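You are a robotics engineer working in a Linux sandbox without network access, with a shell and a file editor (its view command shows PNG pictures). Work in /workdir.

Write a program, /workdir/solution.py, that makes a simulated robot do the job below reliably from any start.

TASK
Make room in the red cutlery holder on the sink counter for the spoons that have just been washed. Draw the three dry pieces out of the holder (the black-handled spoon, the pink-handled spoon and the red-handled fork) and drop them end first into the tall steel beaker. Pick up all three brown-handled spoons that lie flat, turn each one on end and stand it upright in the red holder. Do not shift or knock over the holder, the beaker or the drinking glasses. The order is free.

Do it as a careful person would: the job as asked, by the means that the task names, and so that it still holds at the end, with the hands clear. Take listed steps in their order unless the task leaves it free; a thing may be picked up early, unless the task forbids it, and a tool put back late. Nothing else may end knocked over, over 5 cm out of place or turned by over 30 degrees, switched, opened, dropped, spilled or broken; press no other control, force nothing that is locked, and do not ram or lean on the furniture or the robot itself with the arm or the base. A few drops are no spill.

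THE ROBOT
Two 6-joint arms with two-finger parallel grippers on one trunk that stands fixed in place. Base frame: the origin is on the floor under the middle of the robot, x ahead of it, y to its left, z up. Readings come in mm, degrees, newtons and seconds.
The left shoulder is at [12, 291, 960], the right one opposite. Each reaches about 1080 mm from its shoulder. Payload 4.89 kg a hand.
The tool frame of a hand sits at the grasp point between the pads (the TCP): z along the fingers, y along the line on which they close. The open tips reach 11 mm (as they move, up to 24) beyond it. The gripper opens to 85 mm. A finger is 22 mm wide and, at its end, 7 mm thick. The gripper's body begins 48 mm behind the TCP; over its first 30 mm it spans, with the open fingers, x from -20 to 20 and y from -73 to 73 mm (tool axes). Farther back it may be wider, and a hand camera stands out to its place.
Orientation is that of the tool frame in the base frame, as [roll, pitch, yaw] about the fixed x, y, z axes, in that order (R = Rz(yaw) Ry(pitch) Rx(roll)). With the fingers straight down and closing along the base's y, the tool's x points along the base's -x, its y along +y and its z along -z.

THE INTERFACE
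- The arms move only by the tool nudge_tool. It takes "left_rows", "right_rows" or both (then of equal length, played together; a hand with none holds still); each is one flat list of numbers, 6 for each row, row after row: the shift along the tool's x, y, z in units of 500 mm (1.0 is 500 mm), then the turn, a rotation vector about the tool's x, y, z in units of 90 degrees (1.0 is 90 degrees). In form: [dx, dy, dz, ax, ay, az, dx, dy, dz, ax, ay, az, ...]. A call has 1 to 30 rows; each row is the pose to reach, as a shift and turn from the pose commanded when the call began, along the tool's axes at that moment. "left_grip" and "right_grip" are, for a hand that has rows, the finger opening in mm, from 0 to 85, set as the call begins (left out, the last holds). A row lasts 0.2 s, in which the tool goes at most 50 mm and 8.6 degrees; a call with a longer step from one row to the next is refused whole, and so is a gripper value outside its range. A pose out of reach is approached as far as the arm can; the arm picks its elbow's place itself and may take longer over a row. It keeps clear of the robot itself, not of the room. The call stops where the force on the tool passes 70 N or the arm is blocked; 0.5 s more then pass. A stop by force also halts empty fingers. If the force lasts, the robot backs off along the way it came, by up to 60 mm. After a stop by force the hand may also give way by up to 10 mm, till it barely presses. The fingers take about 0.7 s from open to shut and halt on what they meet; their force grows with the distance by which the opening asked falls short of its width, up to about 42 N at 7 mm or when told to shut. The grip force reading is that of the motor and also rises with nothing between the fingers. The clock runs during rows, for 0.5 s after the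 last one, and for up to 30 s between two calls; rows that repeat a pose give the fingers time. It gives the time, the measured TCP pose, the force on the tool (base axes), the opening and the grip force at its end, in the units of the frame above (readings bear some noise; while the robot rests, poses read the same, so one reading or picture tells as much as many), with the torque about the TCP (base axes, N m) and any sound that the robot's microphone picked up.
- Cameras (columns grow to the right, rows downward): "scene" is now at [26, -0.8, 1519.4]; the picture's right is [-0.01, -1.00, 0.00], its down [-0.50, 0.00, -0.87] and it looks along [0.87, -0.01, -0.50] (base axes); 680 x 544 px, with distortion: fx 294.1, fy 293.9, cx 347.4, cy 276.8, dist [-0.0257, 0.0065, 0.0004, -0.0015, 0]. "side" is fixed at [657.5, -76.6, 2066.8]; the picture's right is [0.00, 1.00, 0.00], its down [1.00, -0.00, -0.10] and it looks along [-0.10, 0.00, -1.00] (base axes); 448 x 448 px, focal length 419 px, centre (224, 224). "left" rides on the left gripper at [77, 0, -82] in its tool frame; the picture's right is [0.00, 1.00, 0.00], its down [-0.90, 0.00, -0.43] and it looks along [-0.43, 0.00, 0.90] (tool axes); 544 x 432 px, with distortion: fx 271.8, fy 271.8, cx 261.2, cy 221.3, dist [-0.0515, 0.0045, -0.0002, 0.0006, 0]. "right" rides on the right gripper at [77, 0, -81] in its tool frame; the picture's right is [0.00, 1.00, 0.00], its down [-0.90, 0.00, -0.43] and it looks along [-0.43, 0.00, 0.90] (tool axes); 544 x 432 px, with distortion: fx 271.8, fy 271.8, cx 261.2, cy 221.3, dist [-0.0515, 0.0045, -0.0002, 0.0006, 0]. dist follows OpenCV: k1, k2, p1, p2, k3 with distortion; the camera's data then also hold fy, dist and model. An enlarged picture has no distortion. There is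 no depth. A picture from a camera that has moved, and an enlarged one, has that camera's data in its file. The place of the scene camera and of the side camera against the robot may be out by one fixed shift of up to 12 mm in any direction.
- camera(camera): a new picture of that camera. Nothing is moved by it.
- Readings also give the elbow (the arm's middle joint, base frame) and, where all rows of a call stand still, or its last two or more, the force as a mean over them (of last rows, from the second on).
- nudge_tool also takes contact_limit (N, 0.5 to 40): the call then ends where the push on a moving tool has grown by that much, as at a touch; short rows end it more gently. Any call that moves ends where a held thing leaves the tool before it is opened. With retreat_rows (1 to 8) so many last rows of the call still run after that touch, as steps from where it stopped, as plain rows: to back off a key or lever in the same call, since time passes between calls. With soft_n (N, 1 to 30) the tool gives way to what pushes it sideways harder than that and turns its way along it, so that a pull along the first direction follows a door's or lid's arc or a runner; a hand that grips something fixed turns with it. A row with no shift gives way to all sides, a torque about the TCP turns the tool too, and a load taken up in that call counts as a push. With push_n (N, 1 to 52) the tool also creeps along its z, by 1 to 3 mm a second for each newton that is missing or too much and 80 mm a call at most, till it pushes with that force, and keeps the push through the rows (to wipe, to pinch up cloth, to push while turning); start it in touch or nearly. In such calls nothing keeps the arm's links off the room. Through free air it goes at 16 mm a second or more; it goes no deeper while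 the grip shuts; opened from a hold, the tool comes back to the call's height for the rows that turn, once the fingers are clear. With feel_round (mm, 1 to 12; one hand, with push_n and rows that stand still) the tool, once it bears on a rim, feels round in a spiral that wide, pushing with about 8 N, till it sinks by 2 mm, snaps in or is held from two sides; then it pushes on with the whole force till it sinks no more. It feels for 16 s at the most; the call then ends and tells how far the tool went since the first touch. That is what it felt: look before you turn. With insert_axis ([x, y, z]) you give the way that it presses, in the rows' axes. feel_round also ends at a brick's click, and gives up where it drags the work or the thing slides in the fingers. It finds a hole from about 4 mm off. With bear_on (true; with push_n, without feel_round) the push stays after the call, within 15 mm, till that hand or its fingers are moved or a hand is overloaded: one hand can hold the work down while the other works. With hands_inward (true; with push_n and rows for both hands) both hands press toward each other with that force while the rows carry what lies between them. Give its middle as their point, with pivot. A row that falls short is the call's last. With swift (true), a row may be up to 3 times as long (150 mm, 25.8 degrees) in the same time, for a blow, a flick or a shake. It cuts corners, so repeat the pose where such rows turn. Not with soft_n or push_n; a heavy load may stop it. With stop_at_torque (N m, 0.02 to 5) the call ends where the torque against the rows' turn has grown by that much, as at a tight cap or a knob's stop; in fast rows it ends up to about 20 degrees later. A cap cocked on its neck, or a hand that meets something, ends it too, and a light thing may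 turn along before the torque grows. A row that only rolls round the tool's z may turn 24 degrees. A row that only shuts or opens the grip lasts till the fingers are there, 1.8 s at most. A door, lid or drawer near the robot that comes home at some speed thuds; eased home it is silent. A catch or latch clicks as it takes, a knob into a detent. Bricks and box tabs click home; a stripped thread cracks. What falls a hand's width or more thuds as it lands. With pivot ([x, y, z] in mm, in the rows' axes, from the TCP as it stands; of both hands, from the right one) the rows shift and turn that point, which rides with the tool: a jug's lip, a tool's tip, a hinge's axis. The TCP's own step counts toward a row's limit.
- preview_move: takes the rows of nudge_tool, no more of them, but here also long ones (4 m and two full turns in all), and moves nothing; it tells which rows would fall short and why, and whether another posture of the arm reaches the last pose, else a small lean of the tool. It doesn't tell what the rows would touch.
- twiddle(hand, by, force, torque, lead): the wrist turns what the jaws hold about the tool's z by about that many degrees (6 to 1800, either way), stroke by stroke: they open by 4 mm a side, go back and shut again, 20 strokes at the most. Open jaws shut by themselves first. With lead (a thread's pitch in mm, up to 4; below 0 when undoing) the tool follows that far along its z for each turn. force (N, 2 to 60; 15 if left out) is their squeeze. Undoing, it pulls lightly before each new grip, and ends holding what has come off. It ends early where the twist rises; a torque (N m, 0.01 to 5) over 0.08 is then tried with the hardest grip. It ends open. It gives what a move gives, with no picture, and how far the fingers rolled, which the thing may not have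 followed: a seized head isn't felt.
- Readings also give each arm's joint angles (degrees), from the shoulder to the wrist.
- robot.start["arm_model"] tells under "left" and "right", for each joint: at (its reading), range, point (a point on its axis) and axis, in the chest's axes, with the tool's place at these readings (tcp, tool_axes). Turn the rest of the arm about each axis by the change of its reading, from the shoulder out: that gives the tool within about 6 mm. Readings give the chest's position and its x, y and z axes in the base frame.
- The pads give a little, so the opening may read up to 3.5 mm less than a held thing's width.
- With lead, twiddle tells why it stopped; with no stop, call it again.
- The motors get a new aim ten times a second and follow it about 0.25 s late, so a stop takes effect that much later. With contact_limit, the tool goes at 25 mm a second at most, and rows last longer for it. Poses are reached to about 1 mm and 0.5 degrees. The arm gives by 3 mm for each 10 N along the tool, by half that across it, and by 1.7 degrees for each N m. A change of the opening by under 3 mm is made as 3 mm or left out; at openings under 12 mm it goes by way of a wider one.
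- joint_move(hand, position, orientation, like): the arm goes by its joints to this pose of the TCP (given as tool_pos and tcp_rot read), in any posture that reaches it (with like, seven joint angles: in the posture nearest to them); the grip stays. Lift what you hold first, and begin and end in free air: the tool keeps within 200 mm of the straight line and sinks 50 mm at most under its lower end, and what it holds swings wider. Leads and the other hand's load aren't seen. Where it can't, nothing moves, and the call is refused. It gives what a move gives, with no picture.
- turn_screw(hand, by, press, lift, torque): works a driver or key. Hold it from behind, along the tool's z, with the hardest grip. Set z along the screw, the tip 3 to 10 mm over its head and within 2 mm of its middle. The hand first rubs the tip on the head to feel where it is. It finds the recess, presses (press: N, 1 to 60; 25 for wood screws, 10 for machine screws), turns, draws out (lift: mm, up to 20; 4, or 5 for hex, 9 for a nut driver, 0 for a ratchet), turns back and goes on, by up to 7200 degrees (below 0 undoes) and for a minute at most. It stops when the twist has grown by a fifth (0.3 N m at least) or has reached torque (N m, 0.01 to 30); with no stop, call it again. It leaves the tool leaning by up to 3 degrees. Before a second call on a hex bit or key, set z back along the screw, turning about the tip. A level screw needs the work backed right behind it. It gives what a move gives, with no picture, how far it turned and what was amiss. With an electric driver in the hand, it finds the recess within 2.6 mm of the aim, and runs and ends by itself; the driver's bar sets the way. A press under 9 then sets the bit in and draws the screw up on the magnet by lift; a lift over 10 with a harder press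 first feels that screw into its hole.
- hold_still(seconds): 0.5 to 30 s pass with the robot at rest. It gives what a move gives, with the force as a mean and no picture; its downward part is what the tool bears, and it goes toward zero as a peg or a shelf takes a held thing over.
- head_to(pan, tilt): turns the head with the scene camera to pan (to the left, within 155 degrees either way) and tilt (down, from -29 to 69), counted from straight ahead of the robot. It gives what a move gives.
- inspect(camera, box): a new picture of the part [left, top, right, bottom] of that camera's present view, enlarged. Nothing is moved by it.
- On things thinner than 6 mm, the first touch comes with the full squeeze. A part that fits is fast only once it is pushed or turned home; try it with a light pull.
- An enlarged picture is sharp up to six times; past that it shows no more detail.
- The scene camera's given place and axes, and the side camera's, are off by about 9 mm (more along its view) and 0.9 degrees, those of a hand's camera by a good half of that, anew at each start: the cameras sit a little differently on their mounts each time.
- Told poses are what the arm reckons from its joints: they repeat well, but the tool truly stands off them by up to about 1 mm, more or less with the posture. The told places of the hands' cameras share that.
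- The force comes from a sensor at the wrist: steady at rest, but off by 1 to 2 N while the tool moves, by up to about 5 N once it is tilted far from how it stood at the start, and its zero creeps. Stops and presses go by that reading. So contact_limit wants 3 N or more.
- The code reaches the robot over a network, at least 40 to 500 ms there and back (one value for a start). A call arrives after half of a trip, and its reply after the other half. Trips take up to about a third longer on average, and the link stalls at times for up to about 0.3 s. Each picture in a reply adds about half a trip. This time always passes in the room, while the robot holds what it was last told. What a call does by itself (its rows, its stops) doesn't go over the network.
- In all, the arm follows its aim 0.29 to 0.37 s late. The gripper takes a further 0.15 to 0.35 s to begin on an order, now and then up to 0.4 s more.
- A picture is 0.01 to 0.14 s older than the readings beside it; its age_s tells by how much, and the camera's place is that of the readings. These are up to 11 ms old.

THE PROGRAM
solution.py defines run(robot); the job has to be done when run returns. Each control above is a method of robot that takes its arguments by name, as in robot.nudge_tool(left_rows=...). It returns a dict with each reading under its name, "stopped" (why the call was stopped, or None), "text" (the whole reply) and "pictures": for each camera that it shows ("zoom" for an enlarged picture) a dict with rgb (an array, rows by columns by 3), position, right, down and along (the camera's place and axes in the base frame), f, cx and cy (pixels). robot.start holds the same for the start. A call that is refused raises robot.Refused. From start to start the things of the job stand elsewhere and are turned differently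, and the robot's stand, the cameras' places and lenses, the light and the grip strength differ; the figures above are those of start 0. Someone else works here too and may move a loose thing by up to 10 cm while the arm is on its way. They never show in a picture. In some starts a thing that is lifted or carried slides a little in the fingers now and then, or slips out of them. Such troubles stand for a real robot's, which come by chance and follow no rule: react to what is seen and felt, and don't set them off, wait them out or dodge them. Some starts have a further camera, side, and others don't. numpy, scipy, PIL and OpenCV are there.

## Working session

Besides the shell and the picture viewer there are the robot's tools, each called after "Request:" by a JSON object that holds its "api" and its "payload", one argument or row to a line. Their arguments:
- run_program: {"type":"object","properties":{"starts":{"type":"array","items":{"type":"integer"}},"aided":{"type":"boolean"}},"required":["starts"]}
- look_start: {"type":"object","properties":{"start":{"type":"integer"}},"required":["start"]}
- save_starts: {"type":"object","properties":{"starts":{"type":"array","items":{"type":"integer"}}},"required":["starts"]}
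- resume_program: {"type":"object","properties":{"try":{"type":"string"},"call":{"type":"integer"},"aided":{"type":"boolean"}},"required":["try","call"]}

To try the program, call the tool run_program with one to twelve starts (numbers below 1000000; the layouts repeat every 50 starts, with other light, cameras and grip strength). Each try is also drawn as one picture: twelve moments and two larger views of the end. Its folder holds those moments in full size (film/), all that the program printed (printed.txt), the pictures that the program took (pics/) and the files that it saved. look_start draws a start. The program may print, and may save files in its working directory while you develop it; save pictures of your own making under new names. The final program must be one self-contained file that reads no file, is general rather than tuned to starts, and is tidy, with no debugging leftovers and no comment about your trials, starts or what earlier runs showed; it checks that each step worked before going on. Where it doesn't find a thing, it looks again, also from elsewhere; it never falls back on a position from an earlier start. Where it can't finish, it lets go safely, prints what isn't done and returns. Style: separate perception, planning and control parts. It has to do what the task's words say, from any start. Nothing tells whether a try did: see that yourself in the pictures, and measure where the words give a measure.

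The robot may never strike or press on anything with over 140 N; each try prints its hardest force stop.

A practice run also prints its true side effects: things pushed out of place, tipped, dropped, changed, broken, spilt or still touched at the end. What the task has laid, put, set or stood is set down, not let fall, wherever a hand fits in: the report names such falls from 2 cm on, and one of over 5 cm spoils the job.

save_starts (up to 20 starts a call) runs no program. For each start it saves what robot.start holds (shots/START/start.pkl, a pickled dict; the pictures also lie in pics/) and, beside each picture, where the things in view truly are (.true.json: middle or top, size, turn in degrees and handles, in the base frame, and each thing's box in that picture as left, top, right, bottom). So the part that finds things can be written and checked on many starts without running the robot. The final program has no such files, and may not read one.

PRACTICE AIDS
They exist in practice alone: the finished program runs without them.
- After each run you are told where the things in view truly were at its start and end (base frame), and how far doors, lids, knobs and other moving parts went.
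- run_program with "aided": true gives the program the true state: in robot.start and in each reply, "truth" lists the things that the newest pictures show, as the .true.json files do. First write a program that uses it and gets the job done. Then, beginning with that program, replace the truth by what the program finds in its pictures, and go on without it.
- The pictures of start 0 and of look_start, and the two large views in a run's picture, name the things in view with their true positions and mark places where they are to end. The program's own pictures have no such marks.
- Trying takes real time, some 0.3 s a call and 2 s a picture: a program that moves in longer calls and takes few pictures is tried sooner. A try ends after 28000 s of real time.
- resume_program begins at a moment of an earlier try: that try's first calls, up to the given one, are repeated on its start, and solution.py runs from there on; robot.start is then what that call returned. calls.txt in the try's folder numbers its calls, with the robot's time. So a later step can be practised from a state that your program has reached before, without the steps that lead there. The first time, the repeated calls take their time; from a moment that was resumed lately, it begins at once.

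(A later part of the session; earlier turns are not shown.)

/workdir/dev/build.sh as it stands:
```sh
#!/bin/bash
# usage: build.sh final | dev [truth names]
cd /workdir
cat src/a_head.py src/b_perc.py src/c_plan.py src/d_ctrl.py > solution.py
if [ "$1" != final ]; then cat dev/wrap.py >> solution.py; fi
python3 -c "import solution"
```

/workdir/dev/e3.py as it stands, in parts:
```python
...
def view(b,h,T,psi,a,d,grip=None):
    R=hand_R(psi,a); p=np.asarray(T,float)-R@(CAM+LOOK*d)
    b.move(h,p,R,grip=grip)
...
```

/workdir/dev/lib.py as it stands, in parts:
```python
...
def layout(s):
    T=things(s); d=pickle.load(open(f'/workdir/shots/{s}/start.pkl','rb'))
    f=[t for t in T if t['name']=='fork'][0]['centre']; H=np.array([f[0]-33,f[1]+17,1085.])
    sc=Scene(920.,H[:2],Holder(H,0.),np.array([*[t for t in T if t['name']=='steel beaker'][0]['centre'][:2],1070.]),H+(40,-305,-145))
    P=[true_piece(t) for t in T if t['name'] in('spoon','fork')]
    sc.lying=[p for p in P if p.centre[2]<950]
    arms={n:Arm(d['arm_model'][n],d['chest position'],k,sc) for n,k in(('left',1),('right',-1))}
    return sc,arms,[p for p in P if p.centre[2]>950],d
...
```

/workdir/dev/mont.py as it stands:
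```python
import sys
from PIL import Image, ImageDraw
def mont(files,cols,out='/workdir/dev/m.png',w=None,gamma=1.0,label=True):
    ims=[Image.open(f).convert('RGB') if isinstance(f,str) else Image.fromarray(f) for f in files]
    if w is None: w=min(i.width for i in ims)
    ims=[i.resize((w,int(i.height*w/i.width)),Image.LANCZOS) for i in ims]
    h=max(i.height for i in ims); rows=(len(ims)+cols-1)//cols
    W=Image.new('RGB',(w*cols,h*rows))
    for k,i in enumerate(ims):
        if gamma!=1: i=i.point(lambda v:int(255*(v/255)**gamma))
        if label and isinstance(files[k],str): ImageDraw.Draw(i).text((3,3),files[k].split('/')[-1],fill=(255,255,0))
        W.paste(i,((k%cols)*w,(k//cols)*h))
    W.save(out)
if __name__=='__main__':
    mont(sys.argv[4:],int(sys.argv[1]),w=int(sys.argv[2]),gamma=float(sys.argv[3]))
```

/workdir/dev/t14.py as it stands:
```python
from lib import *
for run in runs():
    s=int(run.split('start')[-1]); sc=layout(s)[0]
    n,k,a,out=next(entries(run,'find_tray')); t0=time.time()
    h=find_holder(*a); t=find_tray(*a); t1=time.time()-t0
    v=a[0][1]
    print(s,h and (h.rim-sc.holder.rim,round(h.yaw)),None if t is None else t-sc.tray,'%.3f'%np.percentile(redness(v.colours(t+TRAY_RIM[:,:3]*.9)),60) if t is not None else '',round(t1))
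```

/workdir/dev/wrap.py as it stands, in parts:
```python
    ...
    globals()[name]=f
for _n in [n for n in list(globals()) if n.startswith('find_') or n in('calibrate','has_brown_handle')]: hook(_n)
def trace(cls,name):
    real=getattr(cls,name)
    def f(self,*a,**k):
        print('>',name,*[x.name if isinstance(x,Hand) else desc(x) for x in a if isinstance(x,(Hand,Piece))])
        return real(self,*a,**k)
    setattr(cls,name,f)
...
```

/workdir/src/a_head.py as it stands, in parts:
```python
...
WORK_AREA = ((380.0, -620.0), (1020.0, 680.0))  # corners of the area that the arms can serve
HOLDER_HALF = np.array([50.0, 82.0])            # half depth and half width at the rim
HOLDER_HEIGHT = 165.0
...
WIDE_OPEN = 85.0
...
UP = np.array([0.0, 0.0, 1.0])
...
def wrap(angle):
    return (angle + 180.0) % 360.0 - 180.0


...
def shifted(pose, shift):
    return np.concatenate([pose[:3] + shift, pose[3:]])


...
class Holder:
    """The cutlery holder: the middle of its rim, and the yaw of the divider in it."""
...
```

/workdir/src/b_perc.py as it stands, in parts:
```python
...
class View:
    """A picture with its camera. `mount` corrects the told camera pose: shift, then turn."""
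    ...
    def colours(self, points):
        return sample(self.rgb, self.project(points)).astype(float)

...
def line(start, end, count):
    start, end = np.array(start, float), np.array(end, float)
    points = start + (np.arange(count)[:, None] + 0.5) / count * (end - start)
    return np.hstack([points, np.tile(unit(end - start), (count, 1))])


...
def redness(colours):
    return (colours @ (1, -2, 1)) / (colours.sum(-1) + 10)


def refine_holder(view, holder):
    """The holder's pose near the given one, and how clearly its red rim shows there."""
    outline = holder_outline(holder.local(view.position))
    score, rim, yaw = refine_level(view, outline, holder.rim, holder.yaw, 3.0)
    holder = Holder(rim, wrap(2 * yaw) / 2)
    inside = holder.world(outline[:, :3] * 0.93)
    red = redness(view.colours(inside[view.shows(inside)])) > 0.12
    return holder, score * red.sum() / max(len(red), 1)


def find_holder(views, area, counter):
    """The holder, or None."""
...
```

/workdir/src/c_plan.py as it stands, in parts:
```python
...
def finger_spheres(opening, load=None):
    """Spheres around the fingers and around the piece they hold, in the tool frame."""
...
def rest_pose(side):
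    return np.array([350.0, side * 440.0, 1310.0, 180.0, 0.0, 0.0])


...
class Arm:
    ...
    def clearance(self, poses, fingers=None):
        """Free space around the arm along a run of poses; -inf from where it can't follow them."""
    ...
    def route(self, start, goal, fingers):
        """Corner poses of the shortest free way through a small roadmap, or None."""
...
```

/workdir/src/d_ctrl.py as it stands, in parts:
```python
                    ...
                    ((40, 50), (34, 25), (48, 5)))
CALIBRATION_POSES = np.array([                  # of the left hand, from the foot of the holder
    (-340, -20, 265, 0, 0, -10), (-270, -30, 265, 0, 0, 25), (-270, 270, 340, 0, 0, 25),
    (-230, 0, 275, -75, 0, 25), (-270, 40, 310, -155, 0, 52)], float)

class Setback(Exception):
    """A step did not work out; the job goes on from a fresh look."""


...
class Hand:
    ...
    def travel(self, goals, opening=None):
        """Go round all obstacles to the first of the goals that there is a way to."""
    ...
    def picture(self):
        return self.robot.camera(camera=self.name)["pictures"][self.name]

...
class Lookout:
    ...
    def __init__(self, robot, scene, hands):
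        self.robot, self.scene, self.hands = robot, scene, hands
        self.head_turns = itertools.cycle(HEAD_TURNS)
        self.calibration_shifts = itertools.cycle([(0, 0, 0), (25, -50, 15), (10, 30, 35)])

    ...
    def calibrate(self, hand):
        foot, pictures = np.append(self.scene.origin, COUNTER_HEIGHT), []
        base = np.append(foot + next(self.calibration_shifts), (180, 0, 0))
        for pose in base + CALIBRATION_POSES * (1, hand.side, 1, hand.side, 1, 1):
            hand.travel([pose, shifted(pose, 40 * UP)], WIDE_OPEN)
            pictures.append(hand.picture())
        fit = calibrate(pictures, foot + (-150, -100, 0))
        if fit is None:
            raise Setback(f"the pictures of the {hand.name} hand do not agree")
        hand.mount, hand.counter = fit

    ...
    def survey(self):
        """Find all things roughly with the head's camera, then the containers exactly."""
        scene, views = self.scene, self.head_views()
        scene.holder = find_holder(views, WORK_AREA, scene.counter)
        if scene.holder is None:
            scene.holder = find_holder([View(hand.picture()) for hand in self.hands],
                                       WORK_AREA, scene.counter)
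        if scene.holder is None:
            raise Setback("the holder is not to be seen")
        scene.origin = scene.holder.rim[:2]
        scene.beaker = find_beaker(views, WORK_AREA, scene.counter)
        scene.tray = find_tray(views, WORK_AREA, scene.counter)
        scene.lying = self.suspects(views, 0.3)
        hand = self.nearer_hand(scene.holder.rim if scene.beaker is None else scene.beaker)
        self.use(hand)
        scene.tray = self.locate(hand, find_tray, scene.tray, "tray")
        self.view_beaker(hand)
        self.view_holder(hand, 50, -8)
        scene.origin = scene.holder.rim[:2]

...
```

View /tmp/a.png

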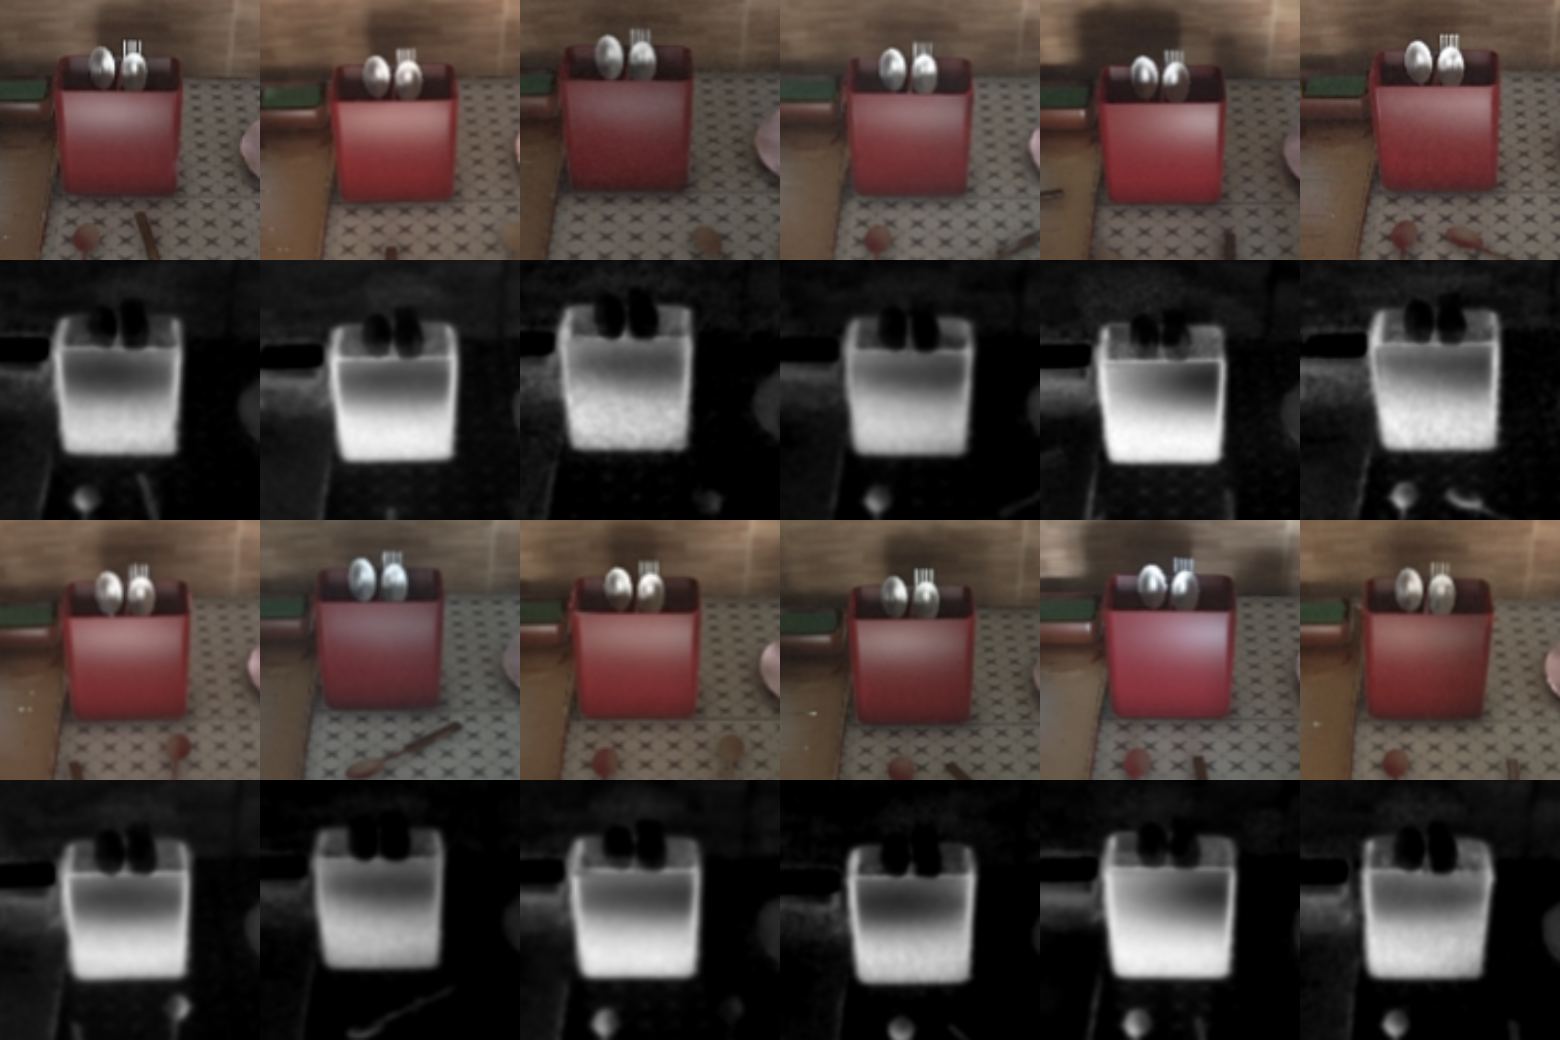

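```bash
cd /workdir && python3 - <<'E'
p='/workdir/src/b_perc.py'; s=open(p).read()
s=s.replace('''def refine_holder(view, holder):''','''def sight_holder(view, counter):
    """The holder as its red front shows it from afar, or None."""
    front = 4 - HOLDER_HALF[0]
    face = np.vstack([line((front, -72, z), (front, 72, z), 10) for z in (4, 12, 30, 55)])
    beside = np.vstack([*(line((front - x, -72, 0), (front - x, 72, 0), 10) for x in (6, 18)),
                        *(line((front, y, 0), (front, y, 60), 5) for y in (-95, -83, 83, 95))])
    feet = np.array(list(itertools.product(range(600, 1000, 4), range(-300, 300, 4), [counter])))
    inner, outer = (redness(view.colours(feet[:, None] + part[:, :3])).mean(1) for part in (face, beside))
    best = np.argmax(inner - outer)
    return Holder(feet[best] + HOLDER_HEIGHT * UP, 0.0) if inner[best] > outer[best] + 0.12 else None


def refine_holder(view, holder):''')
open(p,'w').write(s)
p='/workdir/src/d_ctrl.py'; s=open(p).read()
a=s.index('        scene.holder = find_holder(views, WORK_AREA'); b=s.index('        if scene.holder is None:\n            raise')
s=s[:a]+'''        vantages = itertools.chain(views[:1], (View(hand.picture()) for hand in self.hands))
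        scene.holder = next(filter(None, (sight_holder(view, scene.counter) for view in vantages)), None)
'''+s[b:]
open(p,'w').write(s)
p='/workdir/dev/wrap.py'; s=open(p).read()
s=s.replace("n in('calibrate','has_brown_handle')","n in('calibrate','has_brown_handle','sight_holder')")
open(p,'w').write(s)
E
cd dev; sed -i 's/h=find_holder(\*a); t=find_tray(\*a)/h=sight_holder(a[0][0],920.); t=None/' t14.py; python3 t14.py; cd ..; dev/build.sh dev
```

```text
0 (array([10., 12.,  0.]), 0) None  0
3 (array([-4., -8.,  0.]), 0) None  0
1 (array([24., 32.,  0.]), 0) None  0
11 (array([6., 0., 0.]), 0) None  0
13 (array([-12.,   8.,   0.]), 0) None  0
15 (array([ 26., -14.,   0.]), 0) None  0
2 (array([-6.,  0.,  0.]), 0) None  0
4 (array([24., 12.,  0.]), 0) None  0
5 (array([ 2., 16.,  0.]), 0) None  0
6 (array([-8., -4.,  0.]), 0) None  0
7 (array([2., 0., 0.]), 0) None  0
9 (array([2., 6., 0.]), 0) None  0
```

Request:
{"api": "run_program", "payload": {
  "starts": [7,5],
  "aided": true
}}

```text
start 7: the program ran to its end; ended at 328 s after 162 calls; force stops 0; side effects: none; picture: runs/010_start7/film.png
truly, at the start (base frame, mm): spoon middle [791.0, 1.0, 1011.0], turned -1.0 degrees; steel beaker middle [550.0, -276.0, 995.0], turned -50.0 degrees; fork middle [823.0, 3.0, 1016.0], turned 0.0 degrees; spoon middle [804.0, 38.0, 1013.0], turned 16.0 degrees; spoon middle [805.0, 301.0, 927.0], turned 154.0 degrees; cutlery holder top [790.0, 20.0, 924.0], turned -90.0 degrees; spoon middle [580.0, 60.0, 924.0], turned 0.0 degrees; spoon middle [566.0, -28.0, 924.0], turned -173.0 degrees
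truly, at the end (base frame, mm): spoon middle [791.0, 1.0, 1011.0], turned -1.0 degrees; steel beaker middle [550.0, -276.0, 995.0], turned -50.0 degrees; fork middle [823.0, 3.0, 1016.0], turned 0.0 degrees; spoon middle [804.0, 38.0, 1013.0], turned 16.0 degrees; spoon middle [805.0, 301.0, 927.0], turned 154.0 degrees; cutlery holder top [790.0, 20.0, 924.0], turned -90.0 degrees; spoon middle [580.0, 60.0, 924.0], turned 0.0 degrees; spoon middle [566.0, -28.0, 924.0], turned -173.0 degrees
no free way
Setback: the right arm has no free way
Setback: the right arm has no free way
Setback: the right arm has no free way
Setback: the right arm has no free way
Setback: the right arm has no free way
Setback: the right arm has no free way
Setback: the right arm has no free way
Setback: the right arm has no free way
Setback: the right arm has no free way
Setback: the right arm has no free way
Setback: the right arm has no free way
Setback: the right arm has no free way
Not done: a dry spoon is not in the beaker; a dry spoon is not in the beaker; a dry fork is not in the beaker; a washed spoon is not in the holder; a washed spoon is not in the holder; a washed spoon is not in the holder

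start 5: the program ran to its end; ended at 327 s after 158 calls; force stops 0; side effects: none; picture: runs/010_start5/film.png
truly, at the start (base frame, mm): spoon middle [791.0, 1.0, 1011.0], turned -1.0 degrees; steel beaker middle [615.0, -332.0, 995.0], turned 89.0 degrees; fork middle [823.0, 3.0, 1016.0], turned 0.0 degrees; spoon middle [804.0, 39.0, 1013.0], turned 16.0 degrees; spoon middle [606.0, 402.0, 927.0], turned 70.0 degrees; spoon middle [580.0, 60.0, 924.0], turned 0.0 degrees; spoon middle [608.0, -97.0, 924.0], turned -6.0 degrees
truly, at the end (base frame, mm): spoon middle [791.0, 1.0, 1011.0], turned -1.0 degrees; steel beaker middle [615.0, -332.0, 995.0], turned 89.0 degrees; fork middle [823.0, 3.0, 1016.0], turned 0.0 degrees; spoon middle [804.0, 39.0, 1013.0], turned 16.0 degrees; spoon middle [606.0, 402.0, 927.0], turned 70.0 degrees; spoon middle [580.0, 60.0, 924.0], turned 0.0 degrees; spoon middle [608.0, -97.0, 924.0], turned -6.0 degrees
no free way
Setback: the right arm has no free way
Setback: the right arm has no free way
Setback: the right arm has no free way
Setback: the right arm has no free way
Setback: the right arm has no free way
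Setback: the right arm has no free way
Setback: the right arm has no free way
Setback: the right arm has no free way
Setback: the right arm has no free way
Setback: the right arm has no free way
Setback: the right arm has no free way
Setback: the right arm has no free way
Not done: a dry spoon is not in the beaker; a dry spoon is not in the beaker; a dry fork is not in the beaker; a washed spoon is not in the holder; a washed spoon is not in the holder; a washed spoon is not in the holder
```

```bash
cd /workdir && head -24 runs/010_start7/trace.txt | cut -c1-260
```

```text
     T spoo(791,1,1011 y-1 t67 f924) stee(550,-276,995 y-50 t0 f920) fork(823,3,1016 y0 t83 f924) spoo(804,38,1013 y16 t71 f924) spoo(805,301,927 y154 t0 f923) spoo(580,60,924 y0 t0 f920) spoo(566,-28,924 y-173 t0 f920)
   #1 t2.4 r [ 349.6 -439.4 1310.  -180.    -0.3   -0.1] o 85.2 F [0.2, -0.3, 0.5] q7 -31.6  
   #2 t4.7 l [ 349.8  439.6 1309.8  179.9    0.2   -0.1] o 85.2 F [-0.2, -0.2, 0.2] q7 -31.6  
> survey
   sight_holder 0.3s [ 792.   20. 1085.] y0.0 
   find_beaker 1.5s [ 547.3 -285.6 1070. ] 
   find_tray 0.8s [ 829.7 -293.9  940. ] 
   find_lying 6.0s spoonB[577.6  60.9 925. ] y-0 e0 s0.80; spoonB[563.8 -29.1 925. ] y-173 e0 s0.78; spoonB[815.5 307.8 925. ] y154 e0 s0.68; spoonB[ 452.9 -251.   925. ] y-91 e0 s0.43; spoonB[ 830.9 -594.9  925. ] y3 e0 s0.36; spoonB[945.5 245.9 925. ] y-84 e
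> calibrate right
   #8 t18.6 r [ 451.8   39.3 1181.9 -179.8    0.4   -9.9] o 85.2 F [0.1, -0.1, -0.3] q7 38.7  
     T cutl(790,20,1002 y-90 t0 f920)
   #10 t20.5 r [ 522.    49.6 1185.5  180.    -0.1   24.8] o 85.2 F [-1.4, -0.6, 1.5] q7 27.0  
   #12 t23.4 r [ 521.5 -250.3 1259.7  179.9    0.    25.4] o 85.2 F [-1.0, 0.1, 1.2] q7 3.3  
Setback: the right arm has no free way
> survey
   #14 t26.7 r [ 349.8 -439.7 1309.2  179.7   -0.2   -0.3] o 85.2 F [-0.4, 0.0, 0.5] q7 -31.4  
   sight_holder 0.3s [ 796.   16. 1085.] y0.0 
   find_beaker 1.2s [ 552.7 -291.6 1070. ] 
   find_tray 1.6s [ 834.  -299.4  940. ] 
   find_lying 7.6s spoonB[582.1  57.4 925. ] y-0 e0 s0.83; spoonB[568.  -32.8 925. ] y-173 e0 s0.79; spoonB[821.2 304.2 925. ] y153 e0 s0.61; spoonB[ 455.5 -253.6  925. ] y-91 e0 s0.41; spoonB[ 715.4 -217.6  925. ] y89 e0 s0.40 
> calibrate right
   #20 t42.3 r [ 478.7  -13.7 1198.6  179.9    0.6   -9.8] o 85.2 F [0.1, 0.2, 0.0] q7 32.9  
   #22 t44.4 r [ 551.6   -4.1 1200.9 -179.8   -0.4   24.6] o 85.2 F [-1.1, -0.2, 1.4] q7 22.0  
   #24 t47.1 r [ 551.9 -304.2 1274.1 -179.9   -0.3   25.2] o 85.2 F [-0.8, -0.2, 0.8] q7 -1.8  
```

```bash
cd /workdir/dev && python3 - <<'E'
from lib import *
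sc,arms,st,d=layout(7); A=arms['right']; F=finger_spheres(85)
base=np.array([792,20,920,180,0,0])
P=base+CALIBRATION_POSES*(1,-1,1,-1,1,1)
print(P,[A.clearance(p[None],F) for p in P])
for a,b in zip(P,P[1:]): print(A.route(a,b,F))
E
sed -n 25,50p ../runs/010_start7/trace.txt | cut -c1-150
```

```text
[[ 452.   40. 1185.  180.    0.  -10.]
 [ 522.   50. 1185.  180.    0.   25.]
 [ 522. -250. 1260.  180.    0.   25.]
 [ 562.   20. 1195.  255.    0.   25.]
 [ 522.  -20. 1230.  335.    0.   52.]] [array([168.6]), array([174.7]), array([134.2]), array([-inf]), array([152.7])]
[array([ 452.,   40., 1185.,  180.,    0.,  -10.]), array([ 522.,   50., 1185.,  180.,    0.,   25.])]
[array([ 522.,   50., 1185.,  180.,    0.,   25.]), array([ 522., -250., 1260.,  180.,    0.,   25.])]
None
[array([ 562.,   20., 1195.,  255.,    0.,   25.]), array([ 522.,  -20., 1195.,  255.,    0.,   25.]), array([ 522.,  -20., 1230.,  335.,    0.,   52.])]
     T glas(830,-285,930 y-90 t0 f920)
Setback: the right arm has no free way
> survey
   #26 t49.8 r [ 350.  -438.9 1310.3  180.     0.1   -0.2] o 85.2 F [-0.2, 0.0, -0.1] q7 -31.2  
   sight_holder 0.3s [ 792.   20. 1085.] y0.0 
   find_beaker 1.3s [ 544.5 -279.8 1070. ] 
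   find_tray 1.2s [ 826.4 -289.4  940. ] 
   find_lying 6.1s spoonB[576.  65. 925.] y-0 e0 s0.80; spoonB[561.8 -25.  925. ] y-173 e0 s0.76; spoonB[813.9 311.  925. ] y154 e0 s0.67; spoonB[ 546
> calibrate right
   #32 t64.0 r [ 461.2   69.2 1218.7  179.9    0.2   -9.5] o 85.2 F [-0.1, -0.2, 0.0] q7 40.6  
Setback: the right arm has no free way
> survey
   #34 t68.2 r [ 350.5 -440.  1309.1 -179.6   -0.5   -0.3] o 85.2 F [-0.2, 0.5, 0.4] q7 -32.3  
   sight_holder 0.4s [ 792.   20. 1085.] y0.0 
   find_beaker 1.4s [ 548.  -285.4 1070. ] 
   find_tray 1.1s [ 829.  -294.3  940. ] 
   find_lying 5.3s spoonB[578.6  60.7 925. ] y-1 e0 s0.80; spoonB[563.8 -28.8 925. ] y-173 e0 s0.80; spoonB[815.7 307.3 925. ] y153 e0 s0.65; spoonB[ 
> calibrate right
   #40 t81.5 r [ 453.7   38.2 1181.3  179.7    0.4   -9.8] o 85.2 F [-0.1, 0.0, -0.4] q7 39.0  
   #42 t83.6 r [ 523.    49.6 1185.4  180.     0.    24.5] o 85.2 F [-1.0, -0.3, 1.2] q7 27.0  
   #44 t86.2 r [ 522.3 -250.2 1259.8 -180.    -0.2   25.2] o 85.2 F [-1.0, -0.7, 0.9] q7 3.1  
Setback: the right arm has no free way
> survey
   #46 t89.0 r [ 349.6 -438.7 1310.7  179.8    0.     0.4] o 85.2 F [-0.3, 0.1, 0.2] q7 -30.8  
   sight_holder 0.3s [ 796.   16. 1085.] y0.0 
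   find_beaker 1.5s [ 552.8 -291.8 1070. ] 
```

```bash
cd /workdir && python3 - <<'E'
p='/workdir/src/d_ctrl.py'; s=open(p).read()
a=s.index('CALIBRATION_POSES = '); b=s.index('class Setback')
s=s[:a]+'''CALIBRATION_POSES = np.array([                  # of the left hand; those of the right one are mirrored
    (450, -20, 1185, 180, 0, -10), (520, -30, 1185, 180, 0, 25), (520, 270, 1260, 180, 0, 25),
    (550, 20, 1190, 105, 0, 25), (520, 40, 1230, 25, 0, 52)], float)


'''+s[b:]
s=s.replace("[(0, 0, 0), (25, -50, 15), (10, 30, 35)]","[(0, 0, 0), (20, 30, -20), (-25, 10, 15)]")
a=s.index('        foot, pictures = np.append'); b=s.index('        if fit is None:')
s=s[:a]+'''        shift, pictures = next(self.calibration_shifts), []
        for pose in CALIBRATION_POSES:
            pose = shifted(pose, shift) * (1, hand.side, 1, hand.side, 1, 1)
            hand.travel([pose, shifted(pose, (-50, 0, 40))], WIDE_OPEN)
            pictures.append(hand.picture())
        fit = calibrate(pictures, self.scene.origin - (150, 100))
'''+s[b:]
open(p,'w').write(s)
E
cd dev && python3 - <<'E'
from lib import *
F=finger_spheres(85)
for s in (0,3,13,14,17,29,10,1):
  sc,arms,st,d=layout(s)
  for A in arms.values():
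    for sh in [(0, 0, 0), (20, 30, -20), (-25, 10, 15)]:
        P=[rest_pose(A.side)]+[shifted(p,sh)*(1,A.side,1,A.side,1,1) for p in CALIBRATION_POSES]
        print(''.join(str(len(A.route(a,b,F) or [])) for a,b in zip(P,P[1:])),end=' ')
  print()
E
cd ..; dev/build.sh dev
```

```text
22222 22222 22222 22222 22222 22222 
22222 22222 22222 22222 22222 22222 
22222 22222 22222 22222 22222 22222 
22222 22222 22222 22222 22222 22222 
22222 22222 22222 22222 22222 22222 
22222 22222 22222 22222 22222 22222 
22222 22222 22222 22222 22222 22222 
22222 22222 22222 22222 22222 22222 
```

Request:
{"api": "run_program", "payload": {
  "starts": [7,5],
  "aided": true
}}

```text
start 7: the program ran to its end; ended at 1714 s after 740 calls; force stops 0; side effects: none; picture: runs/011_start7/film.png
truly, at the start (base frame, mm): spoon middle [791.0, 1.0, 1011.0], turned -1.0 degrees; steel beaker middle [550.0, -276.0, 995.0], turned -50.0 degrees; fork middle [823.0, 3.0, 1016.0], turned 0.0 degrees; spoon middle [804.0, 38.0, 1013.0], turned 16.0 degrees; spoon middle [805.0, 301.0, 927.0], turned 154.0 degrees; cutlery holder top [790.0, 20.0, 924.0], turned -90.0 degrees; spoon middle [580.0, 60.0, 924.0], turned 0.0 degrees; spoon middle [566.0, -28.0, 924.0], turned -173.0 degrees
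truly, at the end (base frame, mm): spoon middle [593.0, -170.0, 924.0], turned 150.0 degrees; steel beaker middle [550.0, -276.0, 995.0], turned -50.0 degrees; fork middle [570.0, -303.0, 1017.0], turned -20.0 degrees; spoon middle [583.0, -283.0, 1016.0], turned 1.0 degrees; spoon middle [818.0, 70.0, 1015.0], turned 1.0 degrees; cutlery holder top [790.0, 22.0, 924.0], turned -90.0 degrees; spoon middle [580.0, 60.0, 924.0], turned 0.0 degrees; spoon middle [817.0, -25.0, 1015.0], turned 0.0 degrees
etback: there is no room to put the piece in
Setback: there is no room to put the piece in
Setback: there is no room to put the piece in
Setback: a spoon slipped out of the fingers
Setback: nothing was felt where the hand should have come to rest
Setback: nothing was felt where the hand should have come to rest
Setback: nothing was felt where the hand should have come to rest
Setback: a spoon slipped out of the fingers
Setback: nothing was felt where the hand should have come to rest
Setback: nothing was felt where the hand should have come to rest
Setback: nothing was felt where the hand should have come to rest
Not done: a dry spoon is not in the beaker; a washed spoon is not in the holder

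start 5: the program ran to its end; ended at 749 s after 302 calls; force stops 0; side effects: none; picture: runs/011_start5/film.png
truly, at the start (base frame, mm): spoon middle [791.0, 1.0, 1011.0], turned -1.0 degrees; steel beaker middle [615.0, -332.0, 995.0], turned 89.0 degrees; fork middle [823.0, 3.0, 1016.0], turned 0.0 degrees; spoon middle [804.0, 39.0, 1013.0], turned 16.0 degrees; spoon middle [606.0, 402.0, 927.0], turned 70.0 degrees; spoon middle [580.0, 60.0, 924.0], turned 0.0 degrees; spoon middle [608.0, -97.0, 924.0], turned -6.0 degrees
truly, at the end (base frame, mm): spoon middle [641.0, -347.0, 1016.0], turned -30.0 degrees; steel beaker middle [615.0, -332.0, 995.0], turned 89.0 degrees; fork middle [618.0, -333.0, 1016.0], turned -129.0 degrees; spoon middle [594.0, -218.0, 924.0], turned -150.0 degrees; spoon middle [606.0, 402.0, 927.0], turned 70.0 degrees; spoon middle [580.0, 60.0, 924.0], turned 0.0 degrees; spoon middle [608.0, -97.0, 924.0], turned -6.0 degrees
back: the right arm fell short of its goal
Setback: something was in the way 176 mm above the goal
Setback: something was in the way 174 mm above the goal
Setback: something was in the way 175 mm above the goal
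Setback: something was in the way 176 mm above the goal
Setback: something was in the way 175 mm above the goal
Setback: something was in the way 175 mm above the goal
Setback: something was in the way 176 mm above the goal
Setback: something was in the way 175 mm above the goal
Setback: something was in the way 176 mm above the goal
Not done: a dry spoon is not in the beaker; a washed spoon is not in the holder; a washed spoon is not in the holder; a washed spoon is not in the holder
```

```bash
cd /workdir && cat > dev/tr.sh <<'E'
#!/bin/bash
# usage: tr.sh run from to [grep -v pattern]
sed -n "$2,$3p" /workdir/runs/$1/trace.txt | grep -v "${4:-xxxx}" | sed -E 's/ +/ /g; s/ q7 [-0-9.]+//; s/\[ /[/g; s/([0-9]{2,})\.[0-9]?([] ,])/\1\2/g; s/stopped in row//; s/\((left|right) hand\)//; s/the force on the tool changed.*/TOUCH/' | cut -c1-${W:-190}
E
chmod +x dev/tr.sh; grep -n Setback runs/011_start7/trace.txt | head -8; dev/tr.sh 011_start7 18 125
```

```text
48:Setback: nothing was felt where the hand should have come to rest
63:Setback: nothing was felt where the hand should have come to rest
78:Setback: nothing was felt where the hand should have come to rest
93:Setback: the right arm fell short of its goal
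153:Setback: nothing was felt where the hand should have come to rest
183:Setback: the right arm fell short of its goal
188:Setback: the right arm fell short of its goal
219:Setback: the fingers closed to 0 mm instead of 30 mm
 T glas(830,-285,930 y-90 t0 f920)
 find_tray 0.9s [829 -284 940 ] 
 #20 t57 r [518 -234 1179 -59 0.4 25] o 85 F [-0.7, -0.5, 0.5] 
 find_beaker 0.4s [549 -275 1070 ] 
 #22 t61 r [666 33 1133 -8.2 -0.2 47] o 85 F [-0.9, -0.3, -1.1] 
 find_holder 1.2s [789 20 1085 ] y0.4 
> draw
 #24 t64 r [658 -22 1092 -5.2 0. 65] o 85 F [-1.0, -1.6, -0.1] 
 find_holder 1.9s [788 20 1085 ] y0.3 
 #26 t67 r [662 36 1133 -8.1 -0.1 47] o 85 F [-0.8, -0.5, -1.1] 
 find_holder 1.6s [789 20 1085 ] y-0.0 
 find_standing 6.7s spoon[788 2.2 1008] y-2 e65 s0.82; spoon[800 39 1010] y14 e68 s0.79 
 #28 t77 r [662 36 1133 -8. 0. 47] o 38 F [-0.4, -1.0, -0.9] 
 #29 t79 r [792 3.5 1151 -3.1 -0.6 51] o 38 F [-1.0, -0.8, -1.2] 
 #30 t82 r [816 2.8 1109 -3.6 -1.1 51] o 38 F [-1.5, -1.0, -0.6] 
 #31 t84 r [816 2.7 1109 -3.5 -1. 51] o 30 F [-1.2, -0.8, -0.6] 
 #32 t88 r [765 -17 1312 -13 0. 77] o 30 F [-2.0, -2.1, -1.3] 
> deliver
 T spoo(785,-23,1212 y164 t93 f1120)
 find_held 0.5s spoon[784 -22 1207] y153 e88 s0.74 was spoon[783 -21 1209] y167 e90 s0.82
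 #34 t92 r [549 -154 1151 -90 -0.1 24] o 30 F [-1.1, -0.2, 0.1] 
 T spoo(549,-86,1075 y-90 t40 f1012)
 find_beaker 0.6s [549 -275 1070 ] 
 #36 t98 r [533 -263 1315 -29 -0.3 75] o 30 F [-2.4, -2.2, -0.5] 
 T spoo(546,-273,1214 y109 t90 f1122)
 find_held 0.4s spoon[546 -273 1209] y62 e89 s0.87 was spoon[546 -272 1210] y64 e89 s0.74
 #38 t99 r [533 -262 1316 -30 -0.2 75] o 30 F [-2.7, -2.2, -0.4] 
 #39 t104 r [542 -275 1227 -29 0.3 73] o 30 F [-2.6, -2.1, -0.1] 
 #40 t108 r [552 -289 1140 -30 -0.3 71] o 30 F [-2.4, -1.7, -0.4] 
 #41 t111 r [551 -289 1118 -29 0.3 71] o 30 F [-2.3, -1.4, 2.7] 
Setback: nothing was felt where the hand should have come to rest
 #42 t115 r [552 -289 1337 -29 0.2 71 ] o 30 F [-2.0, -2.2, -1.1] 
> deliver
 T spoo(560,-295,1235 y-30 t86 f1142)
 find_held 0.4s spoon[559 -294 1229] y-26 e86 s0.86 was spoon[559 -295 1230] y-24 e86 s0.87
 #44 t120 r [549 -154 1152 -90 0. 25 ] o 30 F [-1.5, -0.4, 0.7] 
 T spoo(550,-87,1075 y-90 t40 f1012)
 find_beaker 0.5s [549 -275 1070 ] 
 #46 t125 r [532 -263 1316 -30 0.2 75] o 30 F [-2.6, -1.8, -0.4] 
 T spoo(546,-273,1215 y151 t91 f1122)
 find_held 0.6s spoon[546 -273 1209] y69 e90 s0.87 was spoon[545 -273 1209] y69 e90 s0.86
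 #48 t127 r [532 -262 1315 -29 0.2 75] o 30 F [-1.9, -2.0, -0.5] 
 #49 t131 r [549 -264 1228 -29 -0.4 73] o 30 F [-2.2, -2.2, 0.1] 
 #50 t136 r [564 -266 1141 -30 0.2 71] o 30 F [-2.2, -1.7, -0.2] 
 #51 t139 r [565 -265 1119 -30 0. 70] o 30 F [-2.0, -1.8, 1.8] 
Setback: nothing was felt where the hand should have come to rest
 #52 t143 r [565 -265 1337 -30 0. 70] o 30 F [-2.4, -1.9, -0.9] 
> deliver
 T spoo(572,-271,1235 y-28 t86 f1143)
 find_held 0.5s spoon[572 -271 1229] y-23 e85 s0.84 was spoon[572 -271 1229] y-25 e86 s0.87
 #54 t147 r [549 -154 1152 -90 0.2 25] o 30 F [-1.3, -0.4, 0.0] 
 T spoo(550,-92,1069 y-90 t45 f1000)
 find_beaker 0.6s [549 -274 1070 ] 
 #56 t153 r [531 -262 1316 -29 0. 75] o 30 F [-2.8, -2.2, -0.3] 
 T spoo(553,-276,1215 y150 t96 f1122)
 find_held 0.5s spoon[553 -276 1209] y147 e85 s0.81 was spoon[545 -272 1209] y72 e89 s0.84
 #58 t154 r [533 -262 1318 -30 -0.1 70] o 30 F [-2.2, -1.8, -0.7] 
 #59 t159 r [537 -264 1230 -30 0.1 68] o 30 F [-2.5, -2.0, -0.3] 
 #60 t163 r [539 -267 1142 -29 -0. 66] o 30 F [-2.1, -1.7, 0.0] 
 #61 t166 r [539 -267 1120 -30 -0. 66] o 30 F [-1.9, -1.7, 0.8] 
Setback: nothing was felt where the hand should have come to rest
 #62 t170 r [540 -267 1339 -30 -0. 66] o 29 F [-1.8, -1.5, -0.7] 
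> lay_down
 #63 t175 r [538 -140 1180 -110 0. 27] o 29 F [-1.1, 0.0, 0.9] 
 #64 t179 r [501 -117 984 149 0. -19] o 29 F [0.0, 0.0, -0.4] 
 #65 t181 r [502 -117 953 149 0. -19] o 29 F [0.0, -0.2, -0.4] 
 #66 t183 r [502 -116 945 149 0. -19] o 29 F [0.3, 0.4, 0.3]  8 : TOUCH
 #67 t185 r [502 -116 945 149 0. -19] o 39 F [0.1, 0.1, -0.2] 
 #68 t186 r [502 -117 984 149 -0. -19] o 39 F [0.0, 0.1, -0.5] 
> draw
 #69 t191 r [543 -44 1037 -108 -0.1 23] o 84 F [-1.0, -0.2, 0.4] 
 #70 t195 r [695 134 1108 -43 0.1 50] o 84 F [-1.4, -0.8, 0.0] 
 T spoo(596,-171,924 y150 t0 f920)
 find_holder 1.7s [789 21 1085 ] y0.1 
 #72 t198 r [678 101 1102 -33 0.3 57] o 84 F [-1.3, -0.9, -0.4] 
Setback: the right arm fell short of its goal
> draw
 #73 t204 r [593 -145 1175 -87 0.1 10] o 84 F [-0.4, -0.1, 0.4] 
 #74 t208 r [646 -118 1140 158 -0.1 30] o 84 F [-0.8, -0.3, 0.4] 
 #75 t212 r [694 -91 1108 50 0.1 50] o 84 F [0.2, -0.7, -1.2] 
 find_holder 1.3s [789 19 1085 ] y0.1 
 #77 t215 r [625 -48 1124 36 -0.2 63] o 84 F [-0.4, -1.1, -1.5] 
 find_holder 1.2s [789 19 1085 ] y0.3 
 #79 t222 r [604 -28 1103 166 -0.4 38] o 84 F [-1.3, -0.4, 1.4] 
 #80 t226 r [580 -10 1081 -63 -0.3 13] o 84 F [-0.1, 0.5, -0.2] 
 #81 t231 r [661 7.7 1129 5.3 0.3 49] o 84 F [-0.6, -0.5, -2.0] 
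 find_holder 1.2s [789 20 1085 ] y0.6 
 find_standing 8.8s fork[817 2.6 1015] y3 e78 s0.78 
 #83 t242 r [661 7.8 1129 5.3 0.3 49] o 28 F [-0.7, -0.6, -1.8] 
 #84 t244 r [800 4. 1152 -0.8 -1. 51] o 28 F [-0.6, -0.2, -1.6] 
 #85 t248 r [823 4.4 1110 -0.7 -0.9 52 ] o 28 F [-0.8, -0.2, -1.2] 
 #86 t249 r [822 4.3 1110 -0.3 -0.9 52 ] o 19 F [-0.8, 0.0, -1.1] 
 #87 t252 r [770 -18 1303 -10 0.2 63] o 19 F [-1.4, -0.8, -1.6] 
> deliver
 T fork(789,-22,1211 y-178 t94 f1119)
 find_held 0.5s fork[789 -21 1206] y-177 e87 s0.69 was fork[783 -20 1209] y-44 e90 s0.78
 #89 t257 r [549 -153 1151 -90 0.4 25] o 19 F [-1.4, -0.3, 0.2] 
 T fork(551,-111,1067 y-92 t56 f988)
 find_beaker 0.6s [549 -275 1070 ] 
 #91 t262 r [533 -267 1307 -30 0.2 60] o 19 F [-2.1, -0.6, -1.2] 
 T fork(545,-274,1214 y-165 t91 f1121)
 find_held 0.7s fork[545 -274 1209] y-114 e89 s0.73 was fork[545 -274 1209] y-110 e89 s0.69
 #93 t264 r [533 -267 1306 -30 -0.2 60] o 19 F [-2.1, -0.5, -1.1] 
 #94 t268 r [542 -280 1218 -30 -0.3 58] o 19 F [-1.6, -0.7, -0.4] 
 #95 t273 r [551 -294 1130 -30 0.3 56] o 19 F [-1.5, -0.1, 0.0] 
 #96 t275 r [551 -294 1114 -30 -0.1 56] o 19 F [-1.4, -1.1, 0.5]  12 : TOUCH
 T fork(558,-299,1017 y-28 t87 f924)
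 find_beaker 0.8s None 
```

```bash
cd /workdir && sed -n 72,74p runs/011_start7/calls.txt | cut -c1-300; grep -B2 'fell short' runs/011_*/trace.txt | cut -c1-200; grep -A2 -B6 'closed to\|slipped' runs/011_start7/trace.txt | sed -E 's/ +/ /g; s/ q7 [-0-9.]+//' | cut -c1-200 | head -60
```

```text
72 198.6 s nudge_tool
73 204.4 s nudge_tool
74 208.6 s nudge_tool
runs/011_start5/trace.txt-   find_holder 1.6s [ 789.5   20.6 1086.1] y-0.0 
runs/011_start5/trace.txt-   #145 t381.7 r [ 679.4  100.8 1103.1  -33.     0.2   57.9] o 85.3 F [-0.6, 1.5, 3.3] q7 -112.2  
runs/011_start5/trace.txt:Setback: the right arm fell short of its goal
--
runs/011_start5/trace.txt-   find_holder 1.6s [ 789.3   21.3 1086.1] y0.1 
runs/011_start5/trace.txt-   #162 t439.4 r [ 694.5  111.9 1109.2  -39.2   -0.1   58.8] o 85.3 F [-1.1, 1.5, 3.5] q7 -101.2  
runs/011_start5/trace.txt:Setback: the right arm fell short of its goal
--
runs/011_start5/trace.txt-   find_holder 1.3s [ 789.5   20.6 1086.1] y-0.0 
runs/011_start5/trace.txt-   #165 t443.3 r [ 697.4  113.8 1108.5  -39.4    0.2   59. ] o 85.3 F [-1.5, 1.0, 3.8] q7 -100.9  
runs/011_start5/trace.txt:Setback: the right arm fell short of its goal
--
runs/011_start7/trace.txt-   find_holder 1.7s [ 789.    21.1 1085. ] y0.1 
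runs/011_start7/trace.txt-   #72 t198.6 r [ 678.7  101.8 1102.1  -33.2    0.3   57.6] o 84.9 F [-1.3, -0.9, -0.4] q7 -111.5  
runs/011_start7/trace.txt:Setback: the right arm fell short of its goal
--
runs/011_start7/trace.txt-   find_holder 1.5s [ 788.8   21.5 1085. ] y0.2 
runs/011_start7/trace.txt-   #137 t373.2 r [ 695.4  112.7 1108.5  -39.3    0.    58.9] o 84.9 F [-1.7, -0.9, 0.1] q7 -100.9  
runs/011_start7/trace.txt:Setback: the right arm fell short of its goal
--
runs/011_start7/trace.txt-   find_holder 1.4s [ 788.8   21.2 1085. ] y0.1 
runs/011_start7/trace.txt-   #140 t377.2 r [ 695.9  114.4 1107.7  -39.5    0.1   58.9] o 84.9 F [-2.0, -0.5, 0.3] q7 -100.4  
runs/011_start7/trace.txt:Setback: the right arm fell short of its goal
 #159 t443.4 r [ 528.9 -133.1 988.9 150. -0.2 -32.1] o 45.9 F [-1.1, -0.1, 0.1] 
 #160 t445.5 r [ 529. -133.1 957.8 150.6 -0.1 -32. ] o 45.9 F [-0.8, 0.2, -0.5] 
 #161 t448.2 r [ 528.7 -132.9 943.1 150. -0. -32.1] o 45.9 F [-1.4, -0.3, 1.2] stopped in row 11 (right hand): the force on the tool changed by as much as was asked; the commanded pose now 
 #162 t449.2 r [ 528.8 -133.9 945.3 150.1 -0.1 -32.1] o 45.9 F [-0.8, 0.3, -0.5] 
 #163 t450.7 r [ 529. -133.8 945.3 150. 0.1 -31.7] o 0.0 F [-0.6, 0.1, -0.3] 
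 #164 t452.2 r [ 529. -133.9 945.6 150. 0.1 -31.7] o 45.9 F [-1.0, 0.1, -0.6] 
Setback: the fingers closed to 0 mm instead of 30 mm
 #165 t453.4 r [ 529.1 -133.9 965.8 150. 0.1 -31.7] o 45.9 F [-0.6, 0.4, -1.1] 
> pick
--
 #188 t506.7 r [581.7 -25.8 942.4 7.6 0.1 -0.3] o 29.4 F [-0.3, 0.2, 1.3] stopped in row 11 (right hand): the force on the tool changed by as much as was asked; the commanded pose now 
 #189 t507.7 r [581.6 -25.6 943.9 7.6 0.1 -0.3] o 29.4 F [-0.1, -0.1, -0.1] 
 #190 t509.2 r [581.5 -25.6 943.9 7.6 0. 0.2] o 14.9 F [-0.2, -0.1, 0.3] 
 #191 t510.6 r [581.5 -25.7 988.2 8.1 0.1 -0.3] o 14.3 F [-0.6, 0.6, -0.4] 
> lay_down
 #192 t511.3 r [582.5 -25.6 988.2 6.7 -0.4 -0.4] o 0.0 F [0.0, 0.5, 0.1] stopped in row 1 (right hand): the held thing left the tool; the commanded pose is now the measured one 
Setback: a spoon slipped out of the fingers
> pick
> view_lying right spoonB[566.4 -27.6 924. ] y-173 e0 s0.74
--
 #470 t1130.7 r [ 647.2 -139.7 988.1 -31.4 -0.1 -0.2] o 30.4 F [-0.7, 1.4, 1.2] 
 #471 t1132.8 r [ 646.1 -140.1 957.1 -30.9 0.1 0.3] o 30.4 F [-0.9, 1.5, 1.2] 
 #472 t1135.5 r [ 647. -139. 942.7 -30.9 -0.1 -0.1] o 30.4 F [-0.8, 1.6, 2.3] stopped in row 11 (right hand): the force on the tool changed by as much as was asked; the commanded pose now 
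 #473 t1136.5 r [ 647. -139.9 943.7 -31.4 -0.2 -0.1] o 30.4 F [-0.5, 2.3, 1.2] 
 #474 t1138.0 r [ 647. -139.9 943.8 -31.4 -0.2 -0.1] o 14.9 F [-0.6, 2.1, 1.1] 
 #475 t1139.2 r [ 646.4 -140. 987.4 -31.4 0.6 -0. ] o 0.0 F [-1.1, 1.9, 1.5] stopped in row 3 (right hand): the held thing left the tool; the commanded pose is now the measured one 
Setback: a spoon slipped out of the fingers
> pick
> view_lying right spoonB[ 632.7 -131.4 924. ] y149 e0 s0.80
--
 #655 t1510.7 r [ 534.9 -136.8 985.1 -26.7 -0.1 0.3] o 46.5 F [0.1, 1.5, 0.9] 
 #656 t1512.8 r [ 533.8 -136.2 955.4 -26.7 0. -0.2] o 46.5 F [-0.4, 1.7, 1.5] 
 #657 t1515.4 r [ 534. -136. 940.9 -26.7 0. -0.2] o 46.5 F [-0.6, 1.5, 2.0] stopped in row 10 (right hand): the force on the tool changed by as much as was asked; the commanded pose now 
 #658 t1517.3 r [ 534.9 -137. 943.7 -26.7 0.2 0.3] o 46.5 F [-0.5, 1.9, 0.8] 
 #659 t1518.7 r [ 534.8 -137. 943.8 -26.7 0.2 0.3] o 30.1 F [-0.5, 1.9, 1.1] 
 #660 t1520.0 r [ 534.1 -136.4 986.9 -26.7 -0.4 0.1] o 0.0 F [-0.1, 1.9, 0.7] stopped in row 3 (right hand): the held thing left the tool; the commanded pose is now the measured one 
Setback: a spoon slipped out of the fingers
> pick
> view_lying right spoonB[ 592.3 -165.8 924. ] y153 e0 s0.81
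```

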